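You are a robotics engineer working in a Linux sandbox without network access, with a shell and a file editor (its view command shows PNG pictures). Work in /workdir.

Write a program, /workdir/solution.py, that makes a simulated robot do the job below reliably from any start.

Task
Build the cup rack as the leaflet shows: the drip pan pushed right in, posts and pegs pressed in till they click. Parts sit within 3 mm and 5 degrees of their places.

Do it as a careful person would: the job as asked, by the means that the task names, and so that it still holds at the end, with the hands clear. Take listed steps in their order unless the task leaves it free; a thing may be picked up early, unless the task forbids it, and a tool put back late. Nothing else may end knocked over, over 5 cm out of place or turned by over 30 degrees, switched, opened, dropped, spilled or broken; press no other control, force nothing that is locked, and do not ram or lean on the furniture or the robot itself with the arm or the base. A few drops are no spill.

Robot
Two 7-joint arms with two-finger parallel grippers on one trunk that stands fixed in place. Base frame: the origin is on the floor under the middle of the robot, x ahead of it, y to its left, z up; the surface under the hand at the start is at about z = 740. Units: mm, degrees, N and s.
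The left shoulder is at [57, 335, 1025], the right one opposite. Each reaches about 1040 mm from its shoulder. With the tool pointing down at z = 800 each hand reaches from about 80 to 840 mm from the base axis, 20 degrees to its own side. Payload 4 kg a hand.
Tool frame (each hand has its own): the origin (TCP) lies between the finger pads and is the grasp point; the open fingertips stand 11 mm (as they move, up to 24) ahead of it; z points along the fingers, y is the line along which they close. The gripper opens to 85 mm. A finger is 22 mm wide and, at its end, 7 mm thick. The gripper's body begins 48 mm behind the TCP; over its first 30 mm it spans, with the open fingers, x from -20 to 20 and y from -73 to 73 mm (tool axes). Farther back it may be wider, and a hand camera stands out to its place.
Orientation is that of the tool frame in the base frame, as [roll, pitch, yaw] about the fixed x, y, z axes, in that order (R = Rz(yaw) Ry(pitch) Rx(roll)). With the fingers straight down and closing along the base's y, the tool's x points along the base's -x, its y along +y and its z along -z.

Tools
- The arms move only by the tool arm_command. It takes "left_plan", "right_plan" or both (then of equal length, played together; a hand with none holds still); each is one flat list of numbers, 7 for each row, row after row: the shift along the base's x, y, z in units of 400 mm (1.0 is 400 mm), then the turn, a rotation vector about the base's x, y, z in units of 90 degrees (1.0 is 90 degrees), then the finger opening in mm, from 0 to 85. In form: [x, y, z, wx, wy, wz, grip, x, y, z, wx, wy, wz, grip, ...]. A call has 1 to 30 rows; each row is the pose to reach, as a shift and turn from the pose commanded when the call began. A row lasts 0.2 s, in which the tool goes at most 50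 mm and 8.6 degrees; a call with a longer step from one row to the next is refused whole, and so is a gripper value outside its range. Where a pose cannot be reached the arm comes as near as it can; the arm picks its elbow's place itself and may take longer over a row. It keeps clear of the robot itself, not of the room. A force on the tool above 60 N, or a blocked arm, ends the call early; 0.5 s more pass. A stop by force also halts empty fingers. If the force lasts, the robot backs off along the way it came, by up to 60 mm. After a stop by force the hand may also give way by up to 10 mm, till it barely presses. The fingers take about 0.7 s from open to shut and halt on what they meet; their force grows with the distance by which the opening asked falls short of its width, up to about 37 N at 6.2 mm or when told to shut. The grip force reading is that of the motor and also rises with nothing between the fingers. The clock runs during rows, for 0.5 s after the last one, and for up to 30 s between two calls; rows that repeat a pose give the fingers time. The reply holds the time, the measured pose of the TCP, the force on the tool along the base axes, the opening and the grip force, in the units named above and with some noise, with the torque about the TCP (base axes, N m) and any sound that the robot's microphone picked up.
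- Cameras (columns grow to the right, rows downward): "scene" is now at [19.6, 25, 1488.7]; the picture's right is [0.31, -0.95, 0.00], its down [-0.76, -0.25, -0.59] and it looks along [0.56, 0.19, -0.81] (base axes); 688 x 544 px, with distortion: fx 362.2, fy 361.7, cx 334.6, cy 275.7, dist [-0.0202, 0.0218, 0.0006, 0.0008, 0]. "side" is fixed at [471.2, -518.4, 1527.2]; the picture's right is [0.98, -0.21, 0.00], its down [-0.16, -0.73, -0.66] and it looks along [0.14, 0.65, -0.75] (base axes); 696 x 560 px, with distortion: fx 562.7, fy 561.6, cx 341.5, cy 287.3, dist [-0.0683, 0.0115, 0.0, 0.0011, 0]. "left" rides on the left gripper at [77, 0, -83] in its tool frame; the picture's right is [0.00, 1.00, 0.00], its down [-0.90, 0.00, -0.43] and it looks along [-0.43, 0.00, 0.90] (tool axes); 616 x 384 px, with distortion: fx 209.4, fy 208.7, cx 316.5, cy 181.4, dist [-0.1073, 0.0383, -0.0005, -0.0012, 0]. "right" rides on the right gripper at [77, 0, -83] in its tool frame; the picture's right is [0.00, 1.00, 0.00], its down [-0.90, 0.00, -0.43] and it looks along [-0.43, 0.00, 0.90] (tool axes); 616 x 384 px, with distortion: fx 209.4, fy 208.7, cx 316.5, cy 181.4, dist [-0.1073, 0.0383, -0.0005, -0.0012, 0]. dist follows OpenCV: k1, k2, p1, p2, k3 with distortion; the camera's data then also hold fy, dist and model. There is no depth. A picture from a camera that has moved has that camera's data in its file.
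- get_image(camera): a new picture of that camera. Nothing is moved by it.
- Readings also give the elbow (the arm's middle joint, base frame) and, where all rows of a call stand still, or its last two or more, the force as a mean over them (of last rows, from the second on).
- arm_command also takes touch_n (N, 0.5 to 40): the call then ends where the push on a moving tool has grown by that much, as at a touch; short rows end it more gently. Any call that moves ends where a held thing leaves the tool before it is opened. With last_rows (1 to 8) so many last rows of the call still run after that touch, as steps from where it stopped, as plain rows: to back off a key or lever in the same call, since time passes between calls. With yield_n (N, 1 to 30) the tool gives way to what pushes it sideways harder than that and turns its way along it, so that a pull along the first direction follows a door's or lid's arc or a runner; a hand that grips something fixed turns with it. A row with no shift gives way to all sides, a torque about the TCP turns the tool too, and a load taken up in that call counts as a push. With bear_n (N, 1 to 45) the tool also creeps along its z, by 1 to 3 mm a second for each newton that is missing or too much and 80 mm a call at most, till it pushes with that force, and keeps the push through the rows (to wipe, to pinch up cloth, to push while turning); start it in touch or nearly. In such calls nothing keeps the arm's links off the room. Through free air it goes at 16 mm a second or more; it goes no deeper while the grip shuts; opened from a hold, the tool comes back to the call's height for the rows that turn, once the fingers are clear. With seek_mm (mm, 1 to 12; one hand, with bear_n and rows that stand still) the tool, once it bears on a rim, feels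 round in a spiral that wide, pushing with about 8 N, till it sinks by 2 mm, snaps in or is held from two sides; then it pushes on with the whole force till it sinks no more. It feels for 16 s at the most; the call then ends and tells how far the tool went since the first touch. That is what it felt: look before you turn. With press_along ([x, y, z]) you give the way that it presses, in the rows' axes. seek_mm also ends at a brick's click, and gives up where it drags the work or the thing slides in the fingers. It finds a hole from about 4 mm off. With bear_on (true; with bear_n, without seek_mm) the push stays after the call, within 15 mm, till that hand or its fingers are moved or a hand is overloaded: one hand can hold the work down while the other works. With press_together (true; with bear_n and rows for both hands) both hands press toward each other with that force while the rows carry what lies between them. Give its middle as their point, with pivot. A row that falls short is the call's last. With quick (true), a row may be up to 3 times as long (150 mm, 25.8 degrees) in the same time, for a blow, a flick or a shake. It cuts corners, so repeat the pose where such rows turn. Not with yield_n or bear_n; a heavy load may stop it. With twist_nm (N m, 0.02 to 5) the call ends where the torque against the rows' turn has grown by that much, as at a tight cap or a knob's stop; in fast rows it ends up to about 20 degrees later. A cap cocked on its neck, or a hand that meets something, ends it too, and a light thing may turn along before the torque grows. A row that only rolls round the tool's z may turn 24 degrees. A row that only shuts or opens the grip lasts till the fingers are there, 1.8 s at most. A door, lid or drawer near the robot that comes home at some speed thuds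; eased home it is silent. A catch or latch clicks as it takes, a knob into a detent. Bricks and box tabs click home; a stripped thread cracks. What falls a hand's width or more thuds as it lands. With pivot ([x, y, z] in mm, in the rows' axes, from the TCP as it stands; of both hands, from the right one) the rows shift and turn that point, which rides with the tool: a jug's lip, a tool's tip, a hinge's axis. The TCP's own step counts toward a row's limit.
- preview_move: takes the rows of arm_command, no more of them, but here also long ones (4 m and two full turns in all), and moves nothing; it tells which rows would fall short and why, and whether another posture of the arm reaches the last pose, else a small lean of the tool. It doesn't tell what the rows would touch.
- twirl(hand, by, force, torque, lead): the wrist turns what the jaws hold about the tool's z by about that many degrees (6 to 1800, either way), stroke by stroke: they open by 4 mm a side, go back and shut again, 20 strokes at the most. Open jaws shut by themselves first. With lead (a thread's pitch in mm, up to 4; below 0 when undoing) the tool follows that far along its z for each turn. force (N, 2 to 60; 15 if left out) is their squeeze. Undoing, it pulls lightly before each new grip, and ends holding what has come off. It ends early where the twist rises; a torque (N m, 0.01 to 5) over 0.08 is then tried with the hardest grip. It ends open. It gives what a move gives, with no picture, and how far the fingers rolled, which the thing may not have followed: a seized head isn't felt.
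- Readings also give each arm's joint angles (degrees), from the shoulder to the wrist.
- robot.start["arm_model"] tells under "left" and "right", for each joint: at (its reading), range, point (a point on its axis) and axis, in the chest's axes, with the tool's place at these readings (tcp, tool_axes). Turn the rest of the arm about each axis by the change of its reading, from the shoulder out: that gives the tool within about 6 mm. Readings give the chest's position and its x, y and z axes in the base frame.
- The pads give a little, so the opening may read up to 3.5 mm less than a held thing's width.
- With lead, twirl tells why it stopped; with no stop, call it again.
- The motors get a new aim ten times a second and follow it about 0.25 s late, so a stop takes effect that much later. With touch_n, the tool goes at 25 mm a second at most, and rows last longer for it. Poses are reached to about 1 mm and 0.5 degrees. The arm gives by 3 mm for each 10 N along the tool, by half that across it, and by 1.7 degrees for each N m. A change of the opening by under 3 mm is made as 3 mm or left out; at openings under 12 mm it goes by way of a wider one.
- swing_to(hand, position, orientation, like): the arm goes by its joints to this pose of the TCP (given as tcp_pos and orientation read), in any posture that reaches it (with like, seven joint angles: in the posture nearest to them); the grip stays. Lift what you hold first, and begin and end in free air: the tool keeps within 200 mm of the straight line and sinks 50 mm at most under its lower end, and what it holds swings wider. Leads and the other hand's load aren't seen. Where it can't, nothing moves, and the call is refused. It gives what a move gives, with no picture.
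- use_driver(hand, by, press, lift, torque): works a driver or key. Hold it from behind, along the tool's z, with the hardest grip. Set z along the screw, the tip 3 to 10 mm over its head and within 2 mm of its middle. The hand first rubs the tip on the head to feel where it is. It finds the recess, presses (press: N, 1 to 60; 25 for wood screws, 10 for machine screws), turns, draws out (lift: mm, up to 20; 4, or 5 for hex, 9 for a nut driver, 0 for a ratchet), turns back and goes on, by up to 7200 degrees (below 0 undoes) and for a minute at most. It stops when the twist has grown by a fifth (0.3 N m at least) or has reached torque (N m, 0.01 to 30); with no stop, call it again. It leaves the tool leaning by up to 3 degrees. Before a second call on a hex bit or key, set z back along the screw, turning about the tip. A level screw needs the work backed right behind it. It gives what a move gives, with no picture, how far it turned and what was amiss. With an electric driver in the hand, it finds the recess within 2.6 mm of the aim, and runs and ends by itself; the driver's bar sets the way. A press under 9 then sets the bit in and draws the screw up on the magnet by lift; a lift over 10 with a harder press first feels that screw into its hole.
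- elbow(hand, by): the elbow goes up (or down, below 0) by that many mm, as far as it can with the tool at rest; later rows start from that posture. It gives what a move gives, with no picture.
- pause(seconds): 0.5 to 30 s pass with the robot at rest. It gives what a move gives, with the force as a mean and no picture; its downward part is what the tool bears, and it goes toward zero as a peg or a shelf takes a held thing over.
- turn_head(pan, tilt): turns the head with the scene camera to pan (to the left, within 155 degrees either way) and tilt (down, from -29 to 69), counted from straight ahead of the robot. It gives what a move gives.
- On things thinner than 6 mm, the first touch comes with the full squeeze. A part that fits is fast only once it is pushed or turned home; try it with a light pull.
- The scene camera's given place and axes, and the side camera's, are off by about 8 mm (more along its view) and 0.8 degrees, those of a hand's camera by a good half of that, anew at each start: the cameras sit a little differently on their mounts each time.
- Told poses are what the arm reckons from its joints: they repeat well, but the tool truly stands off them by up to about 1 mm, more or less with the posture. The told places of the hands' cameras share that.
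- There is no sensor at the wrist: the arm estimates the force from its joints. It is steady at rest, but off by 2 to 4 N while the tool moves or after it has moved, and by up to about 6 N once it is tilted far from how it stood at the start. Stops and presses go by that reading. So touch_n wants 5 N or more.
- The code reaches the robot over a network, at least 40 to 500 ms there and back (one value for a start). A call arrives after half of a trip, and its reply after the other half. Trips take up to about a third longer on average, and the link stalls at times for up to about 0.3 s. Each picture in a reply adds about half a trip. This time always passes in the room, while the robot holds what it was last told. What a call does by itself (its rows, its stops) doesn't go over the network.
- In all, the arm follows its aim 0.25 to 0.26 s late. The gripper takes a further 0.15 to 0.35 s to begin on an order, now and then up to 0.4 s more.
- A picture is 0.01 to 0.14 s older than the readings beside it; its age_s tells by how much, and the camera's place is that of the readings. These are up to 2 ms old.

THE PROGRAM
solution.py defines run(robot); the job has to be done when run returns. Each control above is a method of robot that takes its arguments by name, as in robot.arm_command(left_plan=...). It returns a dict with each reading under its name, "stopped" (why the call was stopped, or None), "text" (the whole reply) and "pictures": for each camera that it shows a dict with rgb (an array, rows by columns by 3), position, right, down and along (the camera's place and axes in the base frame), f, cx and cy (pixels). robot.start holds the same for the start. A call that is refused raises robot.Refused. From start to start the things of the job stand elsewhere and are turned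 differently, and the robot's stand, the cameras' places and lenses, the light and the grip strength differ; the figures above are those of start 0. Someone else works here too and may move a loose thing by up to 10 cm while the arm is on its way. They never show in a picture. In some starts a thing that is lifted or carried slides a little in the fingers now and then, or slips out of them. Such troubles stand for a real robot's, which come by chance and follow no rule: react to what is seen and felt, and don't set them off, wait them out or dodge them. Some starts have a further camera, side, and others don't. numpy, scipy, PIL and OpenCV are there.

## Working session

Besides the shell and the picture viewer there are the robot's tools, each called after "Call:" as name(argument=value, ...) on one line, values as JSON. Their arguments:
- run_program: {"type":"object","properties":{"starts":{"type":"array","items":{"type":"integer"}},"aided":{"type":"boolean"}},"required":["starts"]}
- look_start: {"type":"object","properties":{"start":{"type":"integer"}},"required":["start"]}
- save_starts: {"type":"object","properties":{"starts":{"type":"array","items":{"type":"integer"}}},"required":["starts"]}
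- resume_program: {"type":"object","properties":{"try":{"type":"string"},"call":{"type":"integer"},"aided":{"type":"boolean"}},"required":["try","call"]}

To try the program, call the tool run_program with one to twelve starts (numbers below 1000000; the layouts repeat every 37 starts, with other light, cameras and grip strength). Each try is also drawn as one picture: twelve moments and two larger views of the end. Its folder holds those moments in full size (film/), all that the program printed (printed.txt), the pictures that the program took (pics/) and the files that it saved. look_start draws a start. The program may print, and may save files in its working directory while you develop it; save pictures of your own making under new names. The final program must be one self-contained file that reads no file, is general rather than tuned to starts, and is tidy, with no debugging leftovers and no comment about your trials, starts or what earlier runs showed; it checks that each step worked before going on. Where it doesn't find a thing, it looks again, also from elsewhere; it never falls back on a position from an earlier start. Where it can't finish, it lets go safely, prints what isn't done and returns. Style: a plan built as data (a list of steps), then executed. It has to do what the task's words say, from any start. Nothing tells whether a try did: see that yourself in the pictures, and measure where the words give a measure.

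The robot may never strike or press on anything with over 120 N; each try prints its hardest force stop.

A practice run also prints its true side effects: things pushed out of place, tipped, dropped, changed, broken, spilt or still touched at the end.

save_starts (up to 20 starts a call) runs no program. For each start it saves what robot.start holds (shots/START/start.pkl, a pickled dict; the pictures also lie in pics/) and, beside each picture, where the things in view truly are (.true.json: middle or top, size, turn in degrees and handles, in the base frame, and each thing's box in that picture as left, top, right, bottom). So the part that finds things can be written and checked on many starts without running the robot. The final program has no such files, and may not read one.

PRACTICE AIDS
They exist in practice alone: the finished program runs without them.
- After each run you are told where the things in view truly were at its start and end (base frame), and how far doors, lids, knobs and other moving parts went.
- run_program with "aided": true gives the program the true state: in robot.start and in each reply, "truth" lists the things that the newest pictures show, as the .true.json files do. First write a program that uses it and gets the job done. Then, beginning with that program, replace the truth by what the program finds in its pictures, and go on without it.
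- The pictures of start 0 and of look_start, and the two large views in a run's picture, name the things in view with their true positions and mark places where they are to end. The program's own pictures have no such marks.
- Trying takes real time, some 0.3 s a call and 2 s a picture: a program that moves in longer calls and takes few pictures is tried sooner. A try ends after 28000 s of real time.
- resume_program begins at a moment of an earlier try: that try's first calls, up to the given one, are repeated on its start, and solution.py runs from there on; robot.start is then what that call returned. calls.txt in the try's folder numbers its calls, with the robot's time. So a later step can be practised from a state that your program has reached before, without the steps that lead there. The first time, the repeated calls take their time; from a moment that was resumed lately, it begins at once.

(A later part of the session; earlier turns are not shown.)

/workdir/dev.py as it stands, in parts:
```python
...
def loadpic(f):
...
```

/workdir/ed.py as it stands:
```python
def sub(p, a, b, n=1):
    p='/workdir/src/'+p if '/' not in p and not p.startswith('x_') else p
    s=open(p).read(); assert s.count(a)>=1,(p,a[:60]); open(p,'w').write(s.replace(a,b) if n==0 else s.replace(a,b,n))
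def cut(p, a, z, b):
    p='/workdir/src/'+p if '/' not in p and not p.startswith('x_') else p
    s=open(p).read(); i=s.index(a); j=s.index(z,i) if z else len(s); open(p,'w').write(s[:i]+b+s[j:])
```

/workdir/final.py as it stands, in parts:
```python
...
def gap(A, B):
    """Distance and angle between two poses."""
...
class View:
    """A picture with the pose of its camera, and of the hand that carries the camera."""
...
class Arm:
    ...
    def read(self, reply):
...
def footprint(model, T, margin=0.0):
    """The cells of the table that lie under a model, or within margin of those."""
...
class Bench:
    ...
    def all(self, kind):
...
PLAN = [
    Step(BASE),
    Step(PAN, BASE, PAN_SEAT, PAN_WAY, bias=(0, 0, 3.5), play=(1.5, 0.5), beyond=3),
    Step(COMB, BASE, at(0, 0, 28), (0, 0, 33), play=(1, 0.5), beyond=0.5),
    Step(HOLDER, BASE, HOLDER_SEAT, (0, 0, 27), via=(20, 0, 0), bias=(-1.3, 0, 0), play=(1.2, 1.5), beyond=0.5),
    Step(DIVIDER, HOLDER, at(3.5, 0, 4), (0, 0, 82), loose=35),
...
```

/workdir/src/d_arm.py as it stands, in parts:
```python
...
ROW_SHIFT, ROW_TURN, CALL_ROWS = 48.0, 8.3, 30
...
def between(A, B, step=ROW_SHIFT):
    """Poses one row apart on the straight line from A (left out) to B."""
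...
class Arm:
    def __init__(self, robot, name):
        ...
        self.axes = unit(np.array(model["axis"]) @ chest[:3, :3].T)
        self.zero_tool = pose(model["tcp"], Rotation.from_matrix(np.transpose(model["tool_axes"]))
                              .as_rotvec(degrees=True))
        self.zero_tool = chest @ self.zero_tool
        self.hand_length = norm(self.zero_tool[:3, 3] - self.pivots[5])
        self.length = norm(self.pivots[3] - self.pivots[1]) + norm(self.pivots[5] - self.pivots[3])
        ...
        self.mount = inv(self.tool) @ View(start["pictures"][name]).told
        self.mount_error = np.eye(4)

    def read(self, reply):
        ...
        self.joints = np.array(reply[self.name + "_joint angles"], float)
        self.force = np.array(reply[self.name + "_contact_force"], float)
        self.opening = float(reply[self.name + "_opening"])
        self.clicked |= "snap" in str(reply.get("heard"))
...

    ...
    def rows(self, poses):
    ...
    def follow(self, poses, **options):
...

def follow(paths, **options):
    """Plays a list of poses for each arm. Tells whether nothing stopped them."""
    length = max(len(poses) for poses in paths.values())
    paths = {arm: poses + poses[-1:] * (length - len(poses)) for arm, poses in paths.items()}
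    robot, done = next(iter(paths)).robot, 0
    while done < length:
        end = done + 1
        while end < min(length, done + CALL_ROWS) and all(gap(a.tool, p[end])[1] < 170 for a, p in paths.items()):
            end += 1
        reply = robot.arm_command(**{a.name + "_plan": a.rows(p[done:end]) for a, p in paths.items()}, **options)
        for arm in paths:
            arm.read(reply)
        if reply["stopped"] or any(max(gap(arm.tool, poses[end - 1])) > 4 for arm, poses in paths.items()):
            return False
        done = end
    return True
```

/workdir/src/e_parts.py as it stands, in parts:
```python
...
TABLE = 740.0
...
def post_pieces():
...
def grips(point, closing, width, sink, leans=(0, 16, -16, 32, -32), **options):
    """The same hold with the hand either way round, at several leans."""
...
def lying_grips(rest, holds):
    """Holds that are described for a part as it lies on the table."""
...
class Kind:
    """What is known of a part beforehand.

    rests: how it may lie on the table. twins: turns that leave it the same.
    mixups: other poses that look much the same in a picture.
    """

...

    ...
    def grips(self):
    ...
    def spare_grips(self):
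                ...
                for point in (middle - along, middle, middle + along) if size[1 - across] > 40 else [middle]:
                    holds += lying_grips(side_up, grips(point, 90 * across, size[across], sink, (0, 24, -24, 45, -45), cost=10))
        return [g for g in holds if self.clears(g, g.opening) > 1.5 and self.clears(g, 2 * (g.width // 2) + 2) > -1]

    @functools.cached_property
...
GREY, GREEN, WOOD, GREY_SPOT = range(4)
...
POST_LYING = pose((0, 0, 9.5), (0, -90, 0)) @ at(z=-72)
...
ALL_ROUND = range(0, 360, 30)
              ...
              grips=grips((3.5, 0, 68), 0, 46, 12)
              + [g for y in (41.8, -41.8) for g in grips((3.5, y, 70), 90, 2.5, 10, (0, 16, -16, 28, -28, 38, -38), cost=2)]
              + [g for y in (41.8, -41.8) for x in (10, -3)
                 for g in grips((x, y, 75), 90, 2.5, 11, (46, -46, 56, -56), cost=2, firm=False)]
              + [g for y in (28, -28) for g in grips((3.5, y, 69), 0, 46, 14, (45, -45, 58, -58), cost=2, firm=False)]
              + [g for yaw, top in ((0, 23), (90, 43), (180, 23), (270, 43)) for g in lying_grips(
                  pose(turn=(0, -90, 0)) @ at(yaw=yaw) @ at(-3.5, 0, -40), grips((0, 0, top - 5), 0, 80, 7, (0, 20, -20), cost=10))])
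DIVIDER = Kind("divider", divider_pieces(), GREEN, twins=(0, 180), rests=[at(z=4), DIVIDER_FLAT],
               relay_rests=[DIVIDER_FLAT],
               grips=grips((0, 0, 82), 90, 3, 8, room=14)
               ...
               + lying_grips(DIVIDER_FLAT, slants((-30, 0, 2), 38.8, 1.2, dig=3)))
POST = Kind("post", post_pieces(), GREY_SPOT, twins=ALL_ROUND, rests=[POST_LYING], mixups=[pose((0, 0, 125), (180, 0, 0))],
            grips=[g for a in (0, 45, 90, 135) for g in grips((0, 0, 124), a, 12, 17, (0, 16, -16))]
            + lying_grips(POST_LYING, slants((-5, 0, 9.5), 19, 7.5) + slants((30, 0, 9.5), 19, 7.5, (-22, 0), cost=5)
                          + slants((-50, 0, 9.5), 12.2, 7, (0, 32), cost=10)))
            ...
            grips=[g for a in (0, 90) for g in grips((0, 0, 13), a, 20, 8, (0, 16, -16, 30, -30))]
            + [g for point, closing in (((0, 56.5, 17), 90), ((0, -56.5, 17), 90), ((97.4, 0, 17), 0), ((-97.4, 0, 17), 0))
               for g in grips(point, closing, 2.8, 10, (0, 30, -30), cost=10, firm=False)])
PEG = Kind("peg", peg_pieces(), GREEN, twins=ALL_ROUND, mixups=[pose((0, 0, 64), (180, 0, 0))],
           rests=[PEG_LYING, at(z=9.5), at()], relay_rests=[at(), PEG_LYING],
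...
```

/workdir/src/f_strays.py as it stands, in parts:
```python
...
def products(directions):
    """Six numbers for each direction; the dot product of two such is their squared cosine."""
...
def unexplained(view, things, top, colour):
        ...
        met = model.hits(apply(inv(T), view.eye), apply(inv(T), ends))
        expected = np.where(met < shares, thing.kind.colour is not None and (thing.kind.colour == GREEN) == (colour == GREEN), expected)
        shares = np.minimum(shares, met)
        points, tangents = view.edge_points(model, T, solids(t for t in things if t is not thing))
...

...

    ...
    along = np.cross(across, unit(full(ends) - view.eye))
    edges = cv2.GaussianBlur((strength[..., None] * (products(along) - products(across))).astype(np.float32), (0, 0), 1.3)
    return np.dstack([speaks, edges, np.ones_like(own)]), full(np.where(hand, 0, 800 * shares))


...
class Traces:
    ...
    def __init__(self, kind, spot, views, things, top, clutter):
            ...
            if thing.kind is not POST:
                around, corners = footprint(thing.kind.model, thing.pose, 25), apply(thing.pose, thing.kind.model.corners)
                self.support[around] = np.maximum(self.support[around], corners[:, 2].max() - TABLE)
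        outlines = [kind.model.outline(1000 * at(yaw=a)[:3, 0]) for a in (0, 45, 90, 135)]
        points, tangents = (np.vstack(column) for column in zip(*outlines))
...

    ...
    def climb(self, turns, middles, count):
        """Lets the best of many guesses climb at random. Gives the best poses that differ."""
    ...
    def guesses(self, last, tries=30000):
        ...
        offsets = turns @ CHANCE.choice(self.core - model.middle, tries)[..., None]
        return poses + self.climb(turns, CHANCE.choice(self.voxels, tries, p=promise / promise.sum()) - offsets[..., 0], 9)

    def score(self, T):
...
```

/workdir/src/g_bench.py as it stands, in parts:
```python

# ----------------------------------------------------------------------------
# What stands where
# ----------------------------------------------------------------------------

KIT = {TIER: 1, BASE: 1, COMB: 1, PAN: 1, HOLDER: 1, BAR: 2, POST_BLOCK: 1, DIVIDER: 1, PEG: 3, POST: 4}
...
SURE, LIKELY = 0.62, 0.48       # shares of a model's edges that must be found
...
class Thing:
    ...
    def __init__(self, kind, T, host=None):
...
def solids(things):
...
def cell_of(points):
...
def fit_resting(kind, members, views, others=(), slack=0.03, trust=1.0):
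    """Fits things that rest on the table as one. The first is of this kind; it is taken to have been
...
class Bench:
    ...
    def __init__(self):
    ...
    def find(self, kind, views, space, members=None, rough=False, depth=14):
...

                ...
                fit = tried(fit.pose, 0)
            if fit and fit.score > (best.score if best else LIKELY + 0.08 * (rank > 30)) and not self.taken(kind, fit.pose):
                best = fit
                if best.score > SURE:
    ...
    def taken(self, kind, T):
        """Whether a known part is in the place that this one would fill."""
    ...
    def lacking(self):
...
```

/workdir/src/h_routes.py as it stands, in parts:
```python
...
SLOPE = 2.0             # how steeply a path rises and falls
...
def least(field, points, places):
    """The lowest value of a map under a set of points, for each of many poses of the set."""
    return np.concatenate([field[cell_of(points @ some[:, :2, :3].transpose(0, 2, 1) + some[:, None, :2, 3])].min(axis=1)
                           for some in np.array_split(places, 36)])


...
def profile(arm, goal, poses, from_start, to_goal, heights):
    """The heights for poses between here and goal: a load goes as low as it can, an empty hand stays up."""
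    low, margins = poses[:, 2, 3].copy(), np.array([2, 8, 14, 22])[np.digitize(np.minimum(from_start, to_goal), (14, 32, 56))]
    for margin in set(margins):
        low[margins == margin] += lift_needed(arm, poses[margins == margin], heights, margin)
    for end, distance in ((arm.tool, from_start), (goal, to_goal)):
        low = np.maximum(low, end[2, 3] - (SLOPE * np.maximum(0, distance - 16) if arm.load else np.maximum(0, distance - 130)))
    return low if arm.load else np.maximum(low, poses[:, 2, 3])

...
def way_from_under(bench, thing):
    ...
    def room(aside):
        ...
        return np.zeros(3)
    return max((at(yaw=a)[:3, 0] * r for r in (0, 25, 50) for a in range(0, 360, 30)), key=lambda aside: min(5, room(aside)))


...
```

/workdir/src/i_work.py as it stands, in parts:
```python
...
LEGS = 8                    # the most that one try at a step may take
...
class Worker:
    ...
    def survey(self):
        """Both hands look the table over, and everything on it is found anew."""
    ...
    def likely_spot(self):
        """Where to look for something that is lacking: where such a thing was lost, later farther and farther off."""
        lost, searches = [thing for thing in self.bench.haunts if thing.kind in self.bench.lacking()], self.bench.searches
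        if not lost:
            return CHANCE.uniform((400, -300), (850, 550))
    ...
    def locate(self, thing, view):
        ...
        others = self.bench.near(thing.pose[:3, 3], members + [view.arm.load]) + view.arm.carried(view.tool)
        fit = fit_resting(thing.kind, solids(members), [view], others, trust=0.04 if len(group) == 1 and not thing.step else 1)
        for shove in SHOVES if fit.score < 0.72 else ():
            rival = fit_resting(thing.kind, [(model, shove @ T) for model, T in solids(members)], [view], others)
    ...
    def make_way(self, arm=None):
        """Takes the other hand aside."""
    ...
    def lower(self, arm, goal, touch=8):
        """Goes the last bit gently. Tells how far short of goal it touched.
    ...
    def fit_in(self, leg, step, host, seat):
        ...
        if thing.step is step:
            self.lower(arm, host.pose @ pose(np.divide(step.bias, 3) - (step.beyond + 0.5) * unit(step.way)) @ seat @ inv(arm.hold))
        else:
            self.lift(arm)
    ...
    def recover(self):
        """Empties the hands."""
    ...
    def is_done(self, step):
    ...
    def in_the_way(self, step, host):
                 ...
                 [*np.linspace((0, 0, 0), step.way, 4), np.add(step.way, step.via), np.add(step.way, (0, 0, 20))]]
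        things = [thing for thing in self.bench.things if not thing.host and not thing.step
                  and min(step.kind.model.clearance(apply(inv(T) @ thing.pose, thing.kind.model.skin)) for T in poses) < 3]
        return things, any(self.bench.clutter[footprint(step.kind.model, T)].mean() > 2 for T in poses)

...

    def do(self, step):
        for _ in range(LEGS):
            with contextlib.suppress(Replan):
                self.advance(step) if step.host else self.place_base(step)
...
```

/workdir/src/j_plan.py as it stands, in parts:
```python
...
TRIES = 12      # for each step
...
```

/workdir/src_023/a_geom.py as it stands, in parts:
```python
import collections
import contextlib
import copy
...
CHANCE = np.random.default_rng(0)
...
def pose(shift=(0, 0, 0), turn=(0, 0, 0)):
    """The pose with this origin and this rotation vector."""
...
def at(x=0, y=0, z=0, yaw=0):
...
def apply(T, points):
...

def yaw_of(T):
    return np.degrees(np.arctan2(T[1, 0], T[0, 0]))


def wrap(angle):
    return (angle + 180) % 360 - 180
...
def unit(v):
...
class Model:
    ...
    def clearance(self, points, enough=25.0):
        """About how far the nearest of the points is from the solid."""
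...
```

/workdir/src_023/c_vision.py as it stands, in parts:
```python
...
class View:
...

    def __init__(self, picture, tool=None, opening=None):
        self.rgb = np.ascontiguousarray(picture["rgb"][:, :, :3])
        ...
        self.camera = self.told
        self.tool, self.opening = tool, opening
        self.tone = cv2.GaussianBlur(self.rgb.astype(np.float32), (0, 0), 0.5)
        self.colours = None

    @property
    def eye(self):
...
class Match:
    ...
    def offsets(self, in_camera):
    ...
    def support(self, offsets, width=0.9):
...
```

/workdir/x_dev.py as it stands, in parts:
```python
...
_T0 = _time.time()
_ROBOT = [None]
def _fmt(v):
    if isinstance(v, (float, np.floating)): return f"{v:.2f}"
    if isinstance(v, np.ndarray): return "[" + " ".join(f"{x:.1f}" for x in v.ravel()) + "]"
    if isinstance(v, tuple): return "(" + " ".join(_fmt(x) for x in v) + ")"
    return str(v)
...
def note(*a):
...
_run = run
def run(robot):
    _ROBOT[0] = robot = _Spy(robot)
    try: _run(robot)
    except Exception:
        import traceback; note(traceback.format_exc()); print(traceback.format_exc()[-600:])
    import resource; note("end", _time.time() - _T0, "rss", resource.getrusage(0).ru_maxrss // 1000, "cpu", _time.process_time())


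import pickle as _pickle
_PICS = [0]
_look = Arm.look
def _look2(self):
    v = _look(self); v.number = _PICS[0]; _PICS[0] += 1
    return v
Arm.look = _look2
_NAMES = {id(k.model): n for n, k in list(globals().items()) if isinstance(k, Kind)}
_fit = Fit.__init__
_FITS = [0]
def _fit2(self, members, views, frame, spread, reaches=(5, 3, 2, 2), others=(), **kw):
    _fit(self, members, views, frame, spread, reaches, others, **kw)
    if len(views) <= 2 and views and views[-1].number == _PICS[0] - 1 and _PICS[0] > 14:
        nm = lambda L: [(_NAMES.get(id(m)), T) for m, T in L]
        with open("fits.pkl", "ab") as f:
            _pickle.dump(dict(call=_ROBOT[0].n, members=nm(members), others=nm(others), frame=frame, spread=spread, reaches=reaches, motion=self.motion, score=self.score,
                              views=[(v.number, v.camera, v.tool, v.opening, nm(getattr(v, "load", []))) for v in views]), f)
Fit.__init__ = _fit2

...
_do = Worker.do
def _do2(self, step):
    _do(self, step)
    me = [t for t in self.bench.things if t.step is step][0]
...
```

```bash
cd /workdir && cp -r src src_027 && cat > e1.py <<'E'
from ed import *
sub('a_geom.py', 'import collections\n', '''"""Builds the cup rack.

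The hands' cameras look the table over, and solid models of the parts are fitted to the pictures' edges.
PLAN, at the end of the file, lists the parts in the leaflet's order with their seats. For each step a hand,
a grip and a path are chosen; the part is measured in the fingers, let into its seat by touch, pressed home
and measured again. After any setback the hands are emptied and the table is looked over anew.
"""

import collections
''')
sub('a_geom.py', '''def yaw_of(T):
    return np.degrees(np.arctan2(T[1, 0], T[0, 0]))


''', '')
sub('d_arm.py', '''        self.force = np.array(reply[self.name + "_contact_force"], float)
''', '')
sub('x_dev.py', '_ROBOT = [None]\n', '''_ROBOT = [None]
def yaw_of(T): return np.degrees(np.arctan2(T[1, 0], T[0, 0]))
Arm.force = property(lambda s: np.array(s.reply[s.name + "_contact_force"], float))
''')
sub('d_arm.py', '''        self.zero_tool = pose(model["tcp"], Rotation.from_matrix(np.transpose(model["tool_axes"]))
                              .as_rotvec(degrees=True))
        self.zero_tool = chest @ self.zero_tool
''', '''        tool_turn = Rotation.from_matrix(np.transpose(model["tool_axes"])).as_rotvec(degrees=True)
        self.zero_tool = chest @ pose(model["tcp"], tool_turn)
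''')
sub('d_arm.py', '''        self.mount_error = np.eye(4)
''', '''        self.mount_error = np.eye(4)            # how the camera truly sits, relative to its told place
        self.wood = self.last_view = None       # the table's colour in this camera, and its newest picture
''')
sub('c_vision.py', '''        self.tool, self.opening = tool, opening
''', '''        self.arm, self.tool, self.opening = None, None, opening
''')
sub('c_vision.py', 'def __init__(self, picture, tool=None, opening=None):', 'def __init__(self, picture, opening=None):')
sub('c_vision.py', '        self.colours = None\n', '        self.colours = None         # worked out when first needed\n')
sub('c_vision.py', '# ----------------------------------------------------------------------------\n\n\nEDGE', '# ----------------------------------------------------------------------------\n\nEDGE')
sub('e_parts.py', '''                    holds += lying_grips(side_up, grips(point, 90 * across, size[across], sink, (0, 24, -24, 45, -45), cost=10))
''', '''                    holds += lying_grips(side_up, grips(point, 90 * across, size[across], sink,
                                                        (0, 24, -24, 45, -45), cost=10))
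''')
sub('e_parts.py', '''              + [g for y in (41.8, -41.8) for g in grips((3.5, y, 70), 90, 2.5, 10, (0, 16, -16, 28, -28, 38, -38), cost=2)]
''', '''              + [g for y in (41.8, -41.8)
                 for g in grips((3.5, y, 70), 90, 2.5, 10, (0, 16, -16, 28, -28, 38, -38), cost=2)]
''')
sub('e_parts.py', '''              + [g for yaw, top in ((0, 23), (90, 43), (180, 23), (270, 43)) for g in lying_grips(
                  pose(turn=(0, -90, 0)) @ at(yaw=yaw) @ at(-3.5, 0, -40), grips((0, 0, top - 5), 0, 80, 7, (0, 20, -20), cost=10))])
''', '''              + [g for yaw, top in ((0, 23), (90, 43), (180, 23), (270, 43))
                 for g in lying_grips(pose(turn=(0, -90, 0)) @ at(yaw=yaw) @ at(-3.5, 0, -40),
                                      grips((0, 0, top - 5), 0, 80, 7, (0, 20, -20), cost=10))])
''')
sub('e_parts.py', '''POST = Kind("post", post_pieces(), GREY_SPOT, twins=ALL_ROUND, rests=[POST_LYING], mixups=[pose((0, 0, 125), (180, 0, 0))],
''', '''POST = Kind("post", post_pieces(), GREY_SPOT, twins=ALL_ROUND, rests=[POST_LYING],
            mixups=[pose((0, 0, 125), (180, 0, 0))],
''')
sub('e_parts.py', '''            + [g for point, closing in (((0, 56.5, 17), 90), ((0, -56.5, 17), 90), ((97.4, 0, 17), 0), ((-97.4, 0, 17), 0))
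               for g in grips(point, closing, 2.8, 10, (0, 30, -30), cost=10, firm=False)])
''', '''            + [g for x, y, closing in ((0, 56.5, 90), (0, -56.5, 90), (97.4, 0, 0), (-97.4, 0, 0))
               for g in grips((x, y, 17), closing, 2.8, 10, (0, 30, -30), cost=10, firm=False)])
''')
sub('e_parts.py', '''    rests: how it may lie on the table. twins: turns that leave it the same.
    mixups: other poses that look much the same in a picture.
''', '''    rests: how it may lie on the table. relay_rests: how it may be set down there.
    twins: turns that leave it the same. mixups: other poses that look much the same in a picture.
    marks: the solids by which it is first spotted, if not its own.
''')
sub('f_strays.py', '''        expected = np.where(met < shares, thing.kind.colour is not None and (thing.kind.colour == GREEN) == (colour == GREEN), expected)
''', '''        alike = thing.kind.colour is not None and (thing.kind.colour == GREEN) == (colour == GREEN)
        expected = np.where(met < shares, alike, expected)
''')
sub('f_strays.py', '''    edges = cv2.GaussianBlur((strength[..., None] * (products(along) - products(across))).astype(np.float32), (0, 0), 1.3)
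''', '''    edges = strength[..., None] * (products(along) - products(across))
    edges = cv2.GaussianBlur(edges.astype(np.float32), (0, 0), 1.3)
''')
sub('f_strays.py', '''                around, corners = footprint(thing.kind.model, thing.pose, 25), apply(thing.pose, thing.kind.model.corners)
                self.support[around] = np.maximum(self.support[around], corners[:, 2].max() - TABLE)
''', '''                around = footprint(thing.kind.model, thing.pose, 25)
                height = apply(thing.pose, thing.kind.model.corners)[:, 2].max() - TABLE
                self.support[around] = np.maximum(self.support[around], height)
''')
sub('f_strays.py', '''        return poses + self.climb(turns, CHANCE.choice(self.voxels, tries, p=promise / promise.sum()) - offsets[..., 0], 9)
''', '''        middles = CHANCE.choice(self.voxels, tries, p=promise / promise.sum()) - offsets[..., 0]
        return poses + self.climb(turns, middles, 9)
''')
sub('g_bench.py', '''            if fit and fit.score > (best.score if best else LIKELY + 0.08 * (rank > 30)) and not self.taken(kind, fit.pose):
''', '''            enough = best.score if best else LIKELY + 0.08 * (rank > 30)
            if fit and fit.score > enough and not self.taken(kind, fit.pose):
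''')
sub('h_routes.py', '''    return np.concatenate([field[cell_of(points @ some[:, :2, :3].transpose(0, 2, 1) + some[:, None, :2, 3])].min(axis=1)
                           for some in np.array_split(places, 36)])
''', '''    moved = (points @ some[:, :2, :3].transpose(0, 2, 1) + some[:, None, :2, 3] for some in np.array_split(places, 36))
    return np.concatenate([field[cell_of(some)].min(axis=1) for some in moved])
''')
sub('h_routes.py', '''    low, margins = poses[:, 2, 3].copy(), np.array([2, 8, 14, 22])[np.digitize(np.minimum(from_start, to_goal), (14, 32, 56))]
''', '''    low = poses[:, 2, 3].copy()
    margins = np.array([2, 8, 14, 22])[np.digitize(np.minimum(from_start, to_goal), (14, 32, 56))]
''')
sub('h_routes.py', '''        low = np.maximum(low, end[2, 3] - (SLOPE * np.maximum(0, distance - 16) if arm.load else np.maximum(0, distance - 130)))
''', '''        descent = SLOPE * (distance - 16) if arm.load else distance - 130
        low = np.maximum(low, end[2, 3] - np.maximum(0, descent))
''')
sub('h_routes.py', '''    return max((at(yaw=a)[:3, 0] * r for r in (0, 25, 50) for a in range(0, 360, 30)), key=lambda aside: min(5, room(aside)))
''', '''    shifts = [at(yaw=a)[:3, 0] * r for r in (0, 25, 50) for a in range(0, 360, 30)]
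    return max(shifts, key=lambda aside: min(5, room(aside)))
''')
sub('i_work.py', '''        lost, searches = [thing for thing in self.bench.haunts if thing.kind in self.bench.lacking()], self.bench.searches
''', '''        lost = [thing for thing in self.bench.haunts if thing.kind in self.bench.lacking()]
        searches = self.bench.searches
''')
sub('i_work.py', '''        fit = fit_resting(thing.kind, solids(members), [view], others, trust=0.04 if len(group) == 1 and not thing.step else 1)
''', '''        trust = 0.04 if len(group) == 1 and not thing.step else 1
        fit = fit_resting(thing.kind, solids(members), [view], others, trust=trust)
''')
sub('i_work.py', '''            self.lower(arm, host.pose @ pose(np.divide(step.bias, 3) - (step.beyond + 0.5) * unit(step.way)) @ seat @ inv(arm.hold))
''', '''            past_home = pose(np.divide(step.bias, 3) - (step.beyond + 0.5) * unit(step.way))
            self.lower(arm, host.pose @ past_home @ seat @ inv(arm.hold))
''')
sub('i_work.py', '''        things = [thing for thing in self.bench.things if not thing.host and not thing.step
                  and min(step.kind.model.clearance(apply(inv(T) @ thing.pose, thing.kind.model.skin)) for T in poses) < 3]
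        return things, any(''', '''        loose = [thing for thing in self.bench.things if not thing.host and not thing.step]
        things = [thing for thing in loose if any(
            step.kind.model.clearance(apply(inv(T) @ thing.pose, thing.kind.model.skin)) < 3 for T in poses)]
        return things, any(''')
E
python3 e1.py && python3 fin.py; grep -n "View(" *.py src/*.py | grep -v -E "^(t[0-9]|solution|final|lib0|prog|dev|geo|ba)" | cut -c1-170
```

```text
never read: []
2367 lines
pm.py:60:    v=View(loadpic(f),np.eye(4),85); v.tool=v.told@inv(CAM); v.side=f.split('_')[-1][:-4]; v.name=f.split('/')[-3][:3]+'/'+f.split('/')[-1][:3]; return v
rf.py:15:        v=View(loadpic(pics[n]),tool,op); v.camera=cam; v.load=m(ld); vs.append(v)
rf.py:30:        v=View(loadpic(pics[num]),tool,op); v.camera=cam; v.arm=arms.setdefault(name,_A()); v.arm.wood=wood; v.arm.name=name; v.number=num; views.append(v)
sv.py:12:        v=View(loadpic(f),opening=85); v.tool=v.told@inv(CAM); v.arm=arms[f.split('_')[-1][:-4]]; v.name=f[-13:]; out.append(v)
src/d_arm.py:49:        self.mount = inv(self.tool) @ View(start["pictures"][name]).told
src/d_arm.py:156:        view = View(self.robot.get_image(camera=self.name)["pictures"][self.name], opening=self.opening)
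```

```bash
cd /workdir && cat > e2.py <<'E'
from ed import *
cut('j_plan.py', 'def run(robot):', None, '''def run(robot):
    """Looks the table over and does the open steps, till a fresh look shows that none is left."""
    worker, setbacks = Worker(robot), collections.Counter()
    while max(setbacks.values(), default=0) < TRIES:
        current = None
        try:
            worker.recover()
            worker.survey()
            if all(map(worker.is_done, PLAN)):
                break
            for current, step in enumerate(PLAN):
                if not worker.is_done(step):
                    worker.do(step, setbacks[current])
            setbacks[None] += 2
        except Exception as trouble:    # whatever it was, the next round empties the hands and looks again
            print(f"Setback: {trouble}")
            note("SETBACK", trouble)
            setbacks[current] += 1
    try:
        worker.recover()
        worker.make_way()
    except (Setback, robot.Refused) as trouble:
        print(f"While clearing the hands: {trouble}")
    undone = [f"step {number} ({step.kind.name})" for number, step in enumerate(PLAN, 1) if not worker.is_done(step)]
    print("Not done: " + ", ".join(undone) if undone else "The rack is built.")
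''')
sub('i_work.py', '''    def do(self, step):
        for _ in range(LEGS):
''', '''    def do(self, step, setbacks):
        """Works at a step till its part is seen or heard to be home."""
        self.setbacks = setbacks
        for _ in range(LEGS):
''')
sub('x_dev.py', 'def _do2(self, step):\n    _do(self, step)', 'def _do2(self, step, *a):\n    _do(self, step, *a)')
sub('x_dev.py', '''    if isinstance(v, tuple):''', '''    if isinstance(v, Exception) and not isinstance(v, Setback):
        import traceback; return "Error " + "".join(traceback.format_exception(v))[-900:]
    if isinstance(v, tuple):''')
s=open('rf.py').read().replace("View(loadpic(pics[n]),tool,op);","View(loadpic(pics[n]),op); v.tool=tool;").replace("View(loadpic(pics[num]),tool,op);","View(loadpic(pics[num]),op); v.tool=tool;"); open('rf.py','w').write(s)
E
python3 e2.py && python3 fin.py && ./mk.sh x_dev.py x_drop.py; df -h /workdir | tail -1
```

```text
never read: []
2370 lines
2509 solution.py
/dev/vda        252G  8.1G   74G  10% /
```

Call:
run_program(starts=[3,13,8,22], aided=true)

```text
start 3: the program ran to its end; ended at 1410 s after 746 calls; force stops 0; side effects: none; picture: runs/028_start3/film.png
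truly, at the start (base frame, mm): cup rack base middle [617.0, 81.0, 768.0], turned -90.0 degrees; drip pan middle [724.0, -215.0, 755.0], turned -90.0 degrees; saucer comb middle [804.0, 427.0, 763.0], turned -119.0 degrees; chopstick holder middle [712.0, -361.0, 780.0], turned -68.0 degrees; divider middle [481.0, -43.0, 789.0], turned -51.0 degrees; upper tier middle [536.0, 460.0, 752.0], turned 73.0 degrees; carrying bar middle [410.0, 121.0, 757.0], turned -130.0 degrees; carrying bar middle [749.0, 45.0, 757.0], turned -11.0 degrees; rack post middle [597.0, -159.0, 816.0], turned 95.0 degrees; rack post middle [602.0, -218.0, 816.0], turned 95.0 degrees; rack post middle [607.0, -278.0, 816.0], turned 95.0 degrees; rack post middle [613.0, -338.0, 816.0], turned 95.0 degrees; cup peg middle [519.0, -223.0, 748.0], turned -170.0 degrees; cup peg middle [559.0, -252.0, 782.0], turned 95.0 degrees; cup peg middle [473.0, -289.0, 748.0], turned 102.0 degrees; slotted block middle [481.0, -43.0, 752.0], turned -51.0 degrees
truly, at the end (base frame, mm): cup rack base middle [423.0, 76.0, 768.0], turned -129.0 degrees; drip pan middle [412.0, 87.0, 759.0], turned -129.0 degrees; saucer comb middle [423.0, 75.0, 791.0], turned 51.0 degrees; chopstick holder middle [347.0, -15.0, 785.0], turned -129.0 degrees; divider middle [344.0, -19.0, 794.0], turned -129.0 degrees; upper tier middle [424.0, 77.0, 893.0], turned -129.0 degrees; carrying bar middle [492.0, 161.0, 922.0], turned 51.0 degrees; carrying bar middle [355.0, -7.0, 922.0], turned -129.0 degrees; rack post middle [310.0, 29.0, 848.0], turned 52.0 degrees; rack post middle [446.0, 197.0, 848.0], turned -155.0 degrees; rack post middle [536.0, 124.0, 848.0], turned 81.0 degrees; rack post middle [400.0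, -44.0, 848.0], turned 51.0 degrees; cup peg middle [461.0, 123.0, 919.0], turned -128.0 degrees; cup peg middle [386.0, 30.0, 919.0], turned -106.0 degrees; cup peg middle [423.0, 77.0, 919.0], turned -131.0 degrees; sealing ring middle [544.0, -595.0, 754.0], turned 90.0 degrees
Setback: the divider has slipped out of the fingers
Setback: the fingers do not get hold of the divider
Setback: the post has slipped out of the fingers
Setback: the post is not where it was
Setback: the upper tier has slipped out of the fingers
Setback: the carrying bar has slipped out of the fingers
The rack is built.

start 13: the program ran to its end; ended at 1413 s after 656 calls; force stops 0; side effects: none; picture: runs/028_start13/film.png
truly, at the start (base frame, mm): cup rack base middle [515.0, 151.0, 768.0], turned -178.0 degrees; drip pan middle [765.0, -120.0, 755.0], turned -92.0 degrees; saucer comb middle [733.0, 580.0, 763.0], turned 89.0 degrees; chopstick holder middle [796.0, -266.0, 780.0], turned -101.0 degrees; divider middle [647.0, 8.0, 789.0], turned -102.0 degrees; upper tier middle [512.0, 412.0, 752.0], turned 107.0 degrees; carrying bar middle [703.0, 141.0, 757.0], turned 2.0 degrees; carrying bar middle [756.0, 305.0, 757.0], turned -25.0 degrees; rack post middle [651.0, -92.0, 816.0], turned 92.0 degrees; rack post middle [653.0, -152.0, 816.0], turned 92.0 degrees; rack post middle [655.0, -212.0, 816.0], turned 92.0 degrees; rack post middle [658.0, -272.0, 816.0], turned 92.0 degrees; cup peg middle [498.0, -92.0, 748.0], turned -148.0 degrees; cup peg middle [577.0, -190.0, 748.0], turned -162.0 degrees; cup peg middle [501.0, -198.0, 748.0], turned 163.0 degrees; sealing ring middle [594.0, -345.0, 754.0], turned 90.0 degrees
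truly, at the end (base frame, mm): cup rack base middle [461.0, 142.0, 768.0], turned -30.0 degrees; drip pan middle [453.0, 129.0, 759.0], turned -30.0 degrees; saucer comb middle [461.0, 143.0, 791.0], turned -30.0 degrees; chopstick holder middle [565.0, 83.0, 785.0], turned -30.0 degrees; divider middle [568.0, 81.0, 794.0], turned 150.0 degrees; upper tier middle [461.0, 142.0, 893.0], turned -30.0 degrees; carrying bar middle [555.0, 88.0, 922.0], turned -30.0 degrees; carrying bar middle [367.0, 196.0, 922.0], turned 150.0 degrees; rack post middle [526.0, 38.0, 848.0], turned 150.0 degrees; rack post middle [338.0, 145.0, 848.0], turned -173.0 degrees; rack post middle [396.0, 246.0, 848.0], turned 166.0 degrees; rack post middle [583.0, 139.0, 848.0], turned 151.0 degrees; cup peg middle [461.0, 142.0, 919.0], turned -37.0 degrees; cup peg middle [409.0, 172.0, 919.0], turned -18.0 degrees; cup peg middle [513.0, 112.0, 919.0], turned -42.0 degrees; sealing ring middle [594.0, -495.0, 754.0], turned 90.0 degrees
Setback: the chopstick holder has slipped out of the fingers
Setback: the post has slipped out of the fingers
Setback: the post has slipped out of the fingers
Setback: no post is to be seen
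Setback: no post is to be seen
Setback: row 1 steps farther than a row can; nothing moved
The rack is built.

start 8: the program ran to its end; ended at 2297 s after 1096 calls; force stops 0; side effects: cr bar0 on the floor; picture: runs/028_start8/film.png
truly, at the start (base frame, mm): cup rack base middle [528.0, 260.0, 768.0], turned -3.0 degrees; drip pan middle [774.0, -65.0, 755.0], turned -90.0 degrees; saucer comb middle [853.0, 579.0, 763.0], turned -179.0 degrees; chopstick holder middle [743.0, -213.0, 780.0], turned -105.0 degrees; divider middle [653.0, 118.0, 789.0], turned -54.0 degrees; upper tier middle [602.0, 504.0, 752.0], turned 71.0 degrees; carrying bar middle [748.0, 355.0, 757.0], turned -6.0 degrees; carrying bar middle [786.0, 114.0, 757.0], turned -17.0 degrees; rack post middle [641.0, 0.0, 816.0], turned 90.0 degrees; rack post middle [641.0, -60.0, 816.0], turned 90.0 degrees; rack post middle [641.0, -120.0, 816.0], turned 90.0 degrees; rack post middle [641.0, -180.0, 816.0], turned 90.0 degrees; cup peg middle [526.0, 39.0, 748.0], turned 35.0 degrees; cup peg middle [537.0, -72.0, 748.0], turned -155.0 degrees; cup peg middle [540.0, -200.0, 748.0], turned -85.0 degrees; post block middle [619.0, -90.0, 752.0], turned -90.0 degrees
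truly, at the end (base frame, mm): cup rack base middle [463.0, 98.0, 768.0], turned -140.0 degrees; drip pan middle [452.0, 109.0, 759.0], turned -140.0 degrees; saucer comb middle [463.0, 98.0, 791.0], turned 40.0 degrees; chopstick holder middle [372.0, 20.0, 785.0], turned -140.0 degrees; divider middle [368.0, 17.0, 794.0], turned -140.0 degrees; upper tier middle [464.0, 98.0, 893.0], turned 40.0 degrees; carrying bar middle [176.0, -158.0, 43.0], turned -133.0 degrees; carrying bar middle [380.0, 29.0, 922.0], turned 40.0 degrees; rack post middle [583.0, 122.0, 848.0], turned 40.0 degrees; rack post middle [343.0, 74.0, 848.0], turned 39.0 degrees; rack post middle [417.0, -16.0, 848.0], turned 40.0 degrees; rack post middle [509.0, 211.0, 848.0], turned 116.0 degrees; cup peg middle [417.0, 60.0, 919.0], turned 159.0 degrees; cup peg middle [464.0, 98.0, 919.0], turned -131.0 degrees; cup peg middle [510.0, 136.0, 919.0], turned -148.0 degrees; sealing ring middle [594.0, -445.0, 754.0], turned 90.0 degrees
Setback: the divider has slipped out of the fingers
Setback: the post has slipped out of the fingers
Setback: the upper tier has slipped out of the fingers
Setback: the peg has slipped out of the fingers
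Setback: the carrying bar has slipped out of the fingers
Setback: no carrying bar is to be seen
Setback: no carrying bar is to be seen
Setback: no carrying bar is to be seen
Setback: no carrying bar is to be seen
Setback: the carrying bar was hemmed in
Setback: no carrying bar is to be seen
Setback: no carrying bar is to be seen
Setback: no carrying bar is to be seen
Setback: no carrying bar is to be seen
Setback: no carrying bar is to be seen
Setback: no carrying bar is to be seen
Setback: no carrying bar is to be seen
Not done: step 15 (carrying bar)

start 22: the program ran to its end; ended at 1960 s after 879 calls; force stops 0; side effects: none; picture: runs/028_start22/film.png
truly, at the start (base frame, mm): cup rack base middle [576.0, 142.0, 768.0], turned 41.0 degrees; drip pan middle [786.0, -188.0, 755.0], turned -95.0 degrees; saucer comb middle [817.0, 507.0, 763.0], turned 44.0 degrees; chopstick holder middle [482.0, -265.0, 780.0], turned 168.0 degrees; divider middle [584.0, -35.0, 789.0], turned -90.0 degrees; upper tier middle [562.0, 488.0, 752.0], turned -63.0 degrees; carrying bar middle [793.0, 193.0, 757.0], turned -177.0 degrees; carrying bar middle [692.0, -34.0, 757.0], turned 75.0 degrees; rack post middle [641.0, -100.0, 816.0], turned 90.0 degrees; rack post middle [641.0, -160.0, 816.0], turned 90.0 degrees; rack post middle [641.0, -220.0, 816.0], turned 90.0 degrees; rack post middle [641.0, -280.0, 816.0], turned 90.0 degrees; cup peg middle [501.0, -155.0, 748.0], turned 142.0 degrees; cup peg middle [595.0, -190.0, 782.0], turned 90.0 degrees; cup peg middle [602.0, -350.0, 748.0], turned -153.0 degrees; post block middle [619.0, -190.0, 752.0], turned -90.0 degrees
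truly, at the end (base frame, mm): cup rack base middle [465.0, 59.0, 768.0], turned -129.0 degrees; drip pan middle [454.0, 70.0, 759.0], turned -129.0 degrees; saucer comb middle [465.0, 57.0, 791.0], turned -129.0 degrees; chopstick holder middle [390.0, -34.0, 785.0], turned -129.0 degrees; divider middle [387.0, -37.0, 794.0], turned 51.0 degrees; upper tier middle [466.0, 59.0, 893.0], turned 51.0 degrees; carrying bar middle [397.0, -25.0, 922.0], turned -129.0 degrees; carrying bar middle [534.0, 143.0, 922.0], turned -129.0 degrees; rack post middle [442.0, -61.0, 848.0], turned 51.0 degrees; rack post middle [352.0, 12.0, 848.0], turned 51.0 degrees; rack post middle [579.0, 106.0, 848.0], turned 178.0 degrees; rack post middle [489.0, 180.0, 848.0], turned -19.0 degrees; cup peg middle [504.0, 105.0, 919.0], turned -139.0 degrees; cup peg middle [428.0, 12.0, 919.0], turned 44.0 degrees; cup peg middle [466.0, 59.0, 919.0], turned -118.0 degrees; sealing ring middle [538.0, -542.0, 754.0], turned 81.0 degrees
Setback: the chopstick holder has slipped out of the fingers
Setback: the divider has slipped out of the fingers
Setback: the divider has slipped out of the fingers
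Setback: the post has slipped out of the fingers
Setback: no post is to be seen
Setback: the peg has slipped out of the fingers
Setback: the fingers do not get hold of the peg
Setback: the fingers do not get hold of the peg
Setback: the carrying bar has slipped out of the fingers
Setback: the carrying bar is not where it was
The rack is built.
```

```bash
cd /workdir && ./lg.sh 028 100 | awk '/^==/{n=0} n++<22'; grep -n -B6 -A16 REFUSED runs/028_start13/log.txt | grep -v path | cut -c1-200 | head -40
```

```text
== runs/028_start13

  #22 site 18 [460 140] -30 | base ..drip .sauc .
  #103 DROP chopstick holder [769 -94 779] [796 -266 740] | .chop .divi .post .
  #192 DROP post [457 -124 752] [655 -211 744] | 
  #232 stray post 0 0 [457 -124 811] [0 -0 1] | .post .
  #262 DROP post [652 -151 752] [653 -151 744] | 
  #296 stray post 0 0 [652 -152 816] [-0 0 1] | .post 
  #313 X no post is to be seen | 
  #349 stray post 0 0 [604 -33 789] [-0 0 0] | 
  #349 X no post is to be seen | 
  #381 stray post 0 0 [652 -152 815] [0 -0 1] | .post .uppe ..peg ..peg ...peg .carr .
  #579 REFUSED arm_command row 1 steps farther than a row can; nothing moved | 
  #579 X Error arm, self.vantage(arm, host, tool_at(depth, step.via))) | 
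  #582 ! None {'heard': 'thud'} | 
  #583 DROP carrying bar [392 327 853] [755 305 740] | .carr 
== runs/028_start22

  #23 site 12 [460 60] -130 | base .drip .sauc .
  #92 DROP chopstick holder [482 -264 766] [482 -264 740] | 
  #135 stray chopstick holder 0 1 [501 -268 779] [0 0 1] | .chop .
  #166 DROP divider [498 -83 763] [584 -35 744] | 
  #209 stray divider 0 1 [519 -16 759] [-1 -0 0] | .
  #218 DROP divider [636 17 804] [505 -60 759] | 
  #258 stray divider 0 1 [580 51 760] [-1 -0 -0] | ..divi .
  #309 DROP post [451 -187 751] [641 -280 743] | 
  #347 stray post 0 0 [452 -186 812] [0 0 1] | .post .post .post 
  #400 X no post is to be seen | 
  #437 stray post 0 0 [452 -186 811] [0 0 1] | .post .uppe .peg .
  #507 DROP peg [519 -160 771] [488 -185 749] | .
  #541 X fingers do not get hold of the peg | .^...peg ...peg .
  #716 DROP carrying bar [635 -76 786] [692 -33 740] | 
  #754 stray carrying bar 0 1 [680 -47 753] [0 -0 -0] | .carr ..
  #808 X carrying bar is not where it was | .carr 
== runs/028_start3

  #22 site 32 [420 80] -130 | base ..drip .sauc .chop .
  #133 ! None {'heard': 'thud'} | 
  #134 DROP divider [338 -66 847] [481 -42 744] | ..
  #183 X fingers do not get hold of the divider | .divi .
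  #247 DROP post [433 -73 794] [601 -217 744] | 
  #290 stray post 0 0 [433 -72 811] [0 -0 1] | .post .
  #310 X post is not where it was | 
  #348 stray post 0 1 [465 -139 749] [1 0 0] | .post .post ..post .
  #435 DROP upper tier [364 157 942] [538 461 740] | 
  #474 stray upper tier 0 1 [324 210 780] [-0 0 1] | .uppe .peg ..peg ...peg .
  #613 ! None {'heard': 'thud'} | 
  #614 DROP carrying bar [330 -57 928] [350 -230 740] | 
  #654 stray carrying bar 0 0 [215 -162 749] [1 0 -0] | .carr ..carr 
== runs/028_start8

  #23 site 40 [460 100] -140 | base ..drip ..sauc .chop .
  #152 DROP divider [637 94 779] [653 118 744] | 
  #193 stray divider 0 1 [638 94 785] [-0 0 1] | .divi .post .post .post .
  #323 DROP post [550 212 815] [642 -179 744] | 
  #359 stray post 0 0 [549 211 811] [0 -0 1] | .post .
  #390 DROP upper tier [460 400 806] [602 504 740] | .uppe ..
  #464 ! None {'heard': 'thud'} | 
  #465 DROP peg [360 160 894] [348 219 740] | .peg ..peg ...peg .
  #613 ! None {'heard': 'thud, thud'} | 
  #614 DROP carrying bar [359 -20 919] [747 354 740] | 
  #654 stray carrying bar 0 0 [444 68 864] [0 0 1] | .carr 
  #673 X no carrying bar is to be seen | 
  #710 stray carrying bar 0 0 [467 108 892] [0 0 0] | 
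  #710 X no carrying bar is to be seen | 
  #744 stray carrying bar 0 0 [471 40 800] [0 0 0] | 
  #744 X no carrying bar is to be seen | 
  #781 stray carrying bar 0 0 [159 5 750] [-0 0 -0] | 
  #781 X no carrying bar is to be seen | 
  #817 stray carrying bar 0 0 [482 120 888] [-0 -0 0] | ..
  #825 nudge [506 80 912] [542 112 912] | 
813-#574 1251s lower [0.5 0.7 0.2] [0.7 -1.0 0.5]
814-#575 1252s grip 12.00 [0.1 -1.0 0.1] 33.10
815-#577 1254s hold carrying bar 0.60 0 0.60 [0.1 0.1 -0.0] [-0.0 0.0 -0.0] 12.00
816-#577 1254s       true-est [0.9 -0.2 -0.4] tilt 0/0.2 yaw 0.3
817-#577 1254s vantage 524.75 640.68
819:#579 1261s REFUSED arm_command row 1 steps farther than a row can; nothing moved
820-#579 1261s SETBACK Error arm, self.vantage(arm, host, tool_at(depth, step.via)))
821-    ~~~~~~~~~~~^^^^^^^^^^^^^^^^^^^^^^^^^^^^^^^^^^^^^^^^^^^^^^^^^^^^^^^^
822-  File "solution.py", line 2014, in travel
823-    if not arm.follow(list(stretch)):
824-           ~~~~~~~~~~^^^^^^^^^^^^^^^
825-  File "solution.py", line 569, in follow
826-    return follow({self: poses}, **options)
827-  File "solution.py", line 2507, in follow
829-  File "solution.py", line 627, in follow
831-  File "solution.py", line 2415, in g
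832-    try: rep = f(**kw)
833-               ~^^^^^^
```

View /workdir/runs/028_start8/film.png

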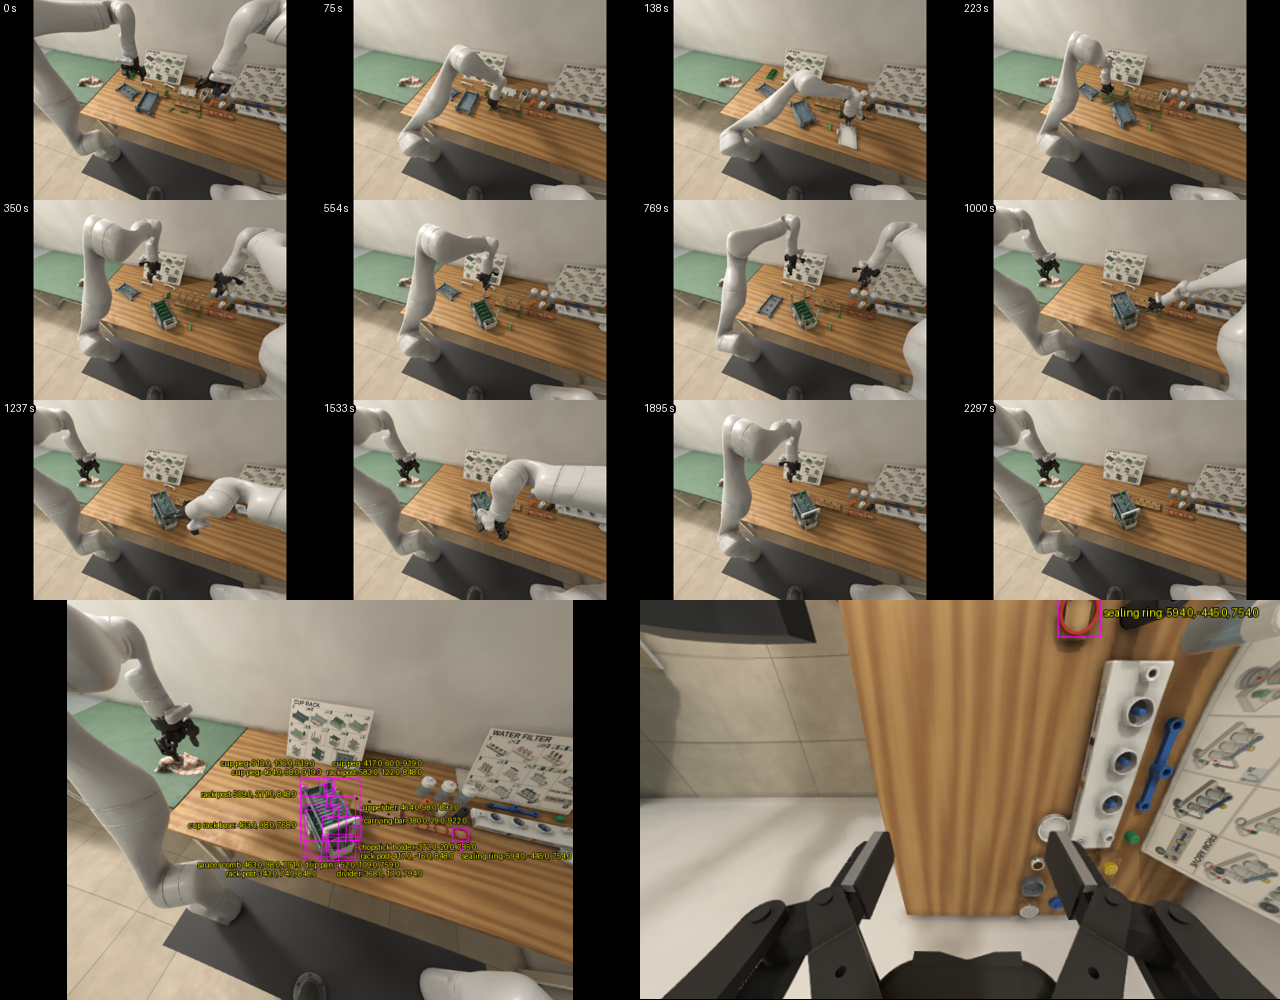

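```bash
cd /workdir && cat > e3.py <<'E'
from ed import *
cut('d_arm.py', 'def follow(paths, **options):', None, '''def follow(paths, **options):
    """Plays a list of poses for each arm. Tells whether nothing stopped them."""
    robot = next(iter(paths)).robot
    while all(paths.values()):
        paths = {arm: between(arm.tool, poses[0])[:-1] + poses for arm, poses in paths.items()}
        length, count = max(map(len, paths.values())), 1
        paths = {arm: poses + poses[-1:] * (length - len(poses)) for arm, poses in paths.items()}
        while count < min(length, CALL_ROWS) and all(gap(a.tool, p[count])[1] < 170 for a, p in paths.items()):
            count += 1
        reply = robot.arm_command(**{a.name + "_plan": a.rows(p[:count]) for a, p in paths.items()}, **options)
        for arm in paths:
            arm.read(reply)
        if reply["stopped"] or any(max(gap(arm.tool, poses[count - 1])) > 4 for arm, poses in paths.items()):
            return False
        paths = {arm: poses[count:] for arm, poses in paths.items()}
    return True
''')
E
python3 e3.py && python3 fin.py && ./mk.sh x_dev.py
```

```text
never read: []
2370 lines
2491 solution.py
```

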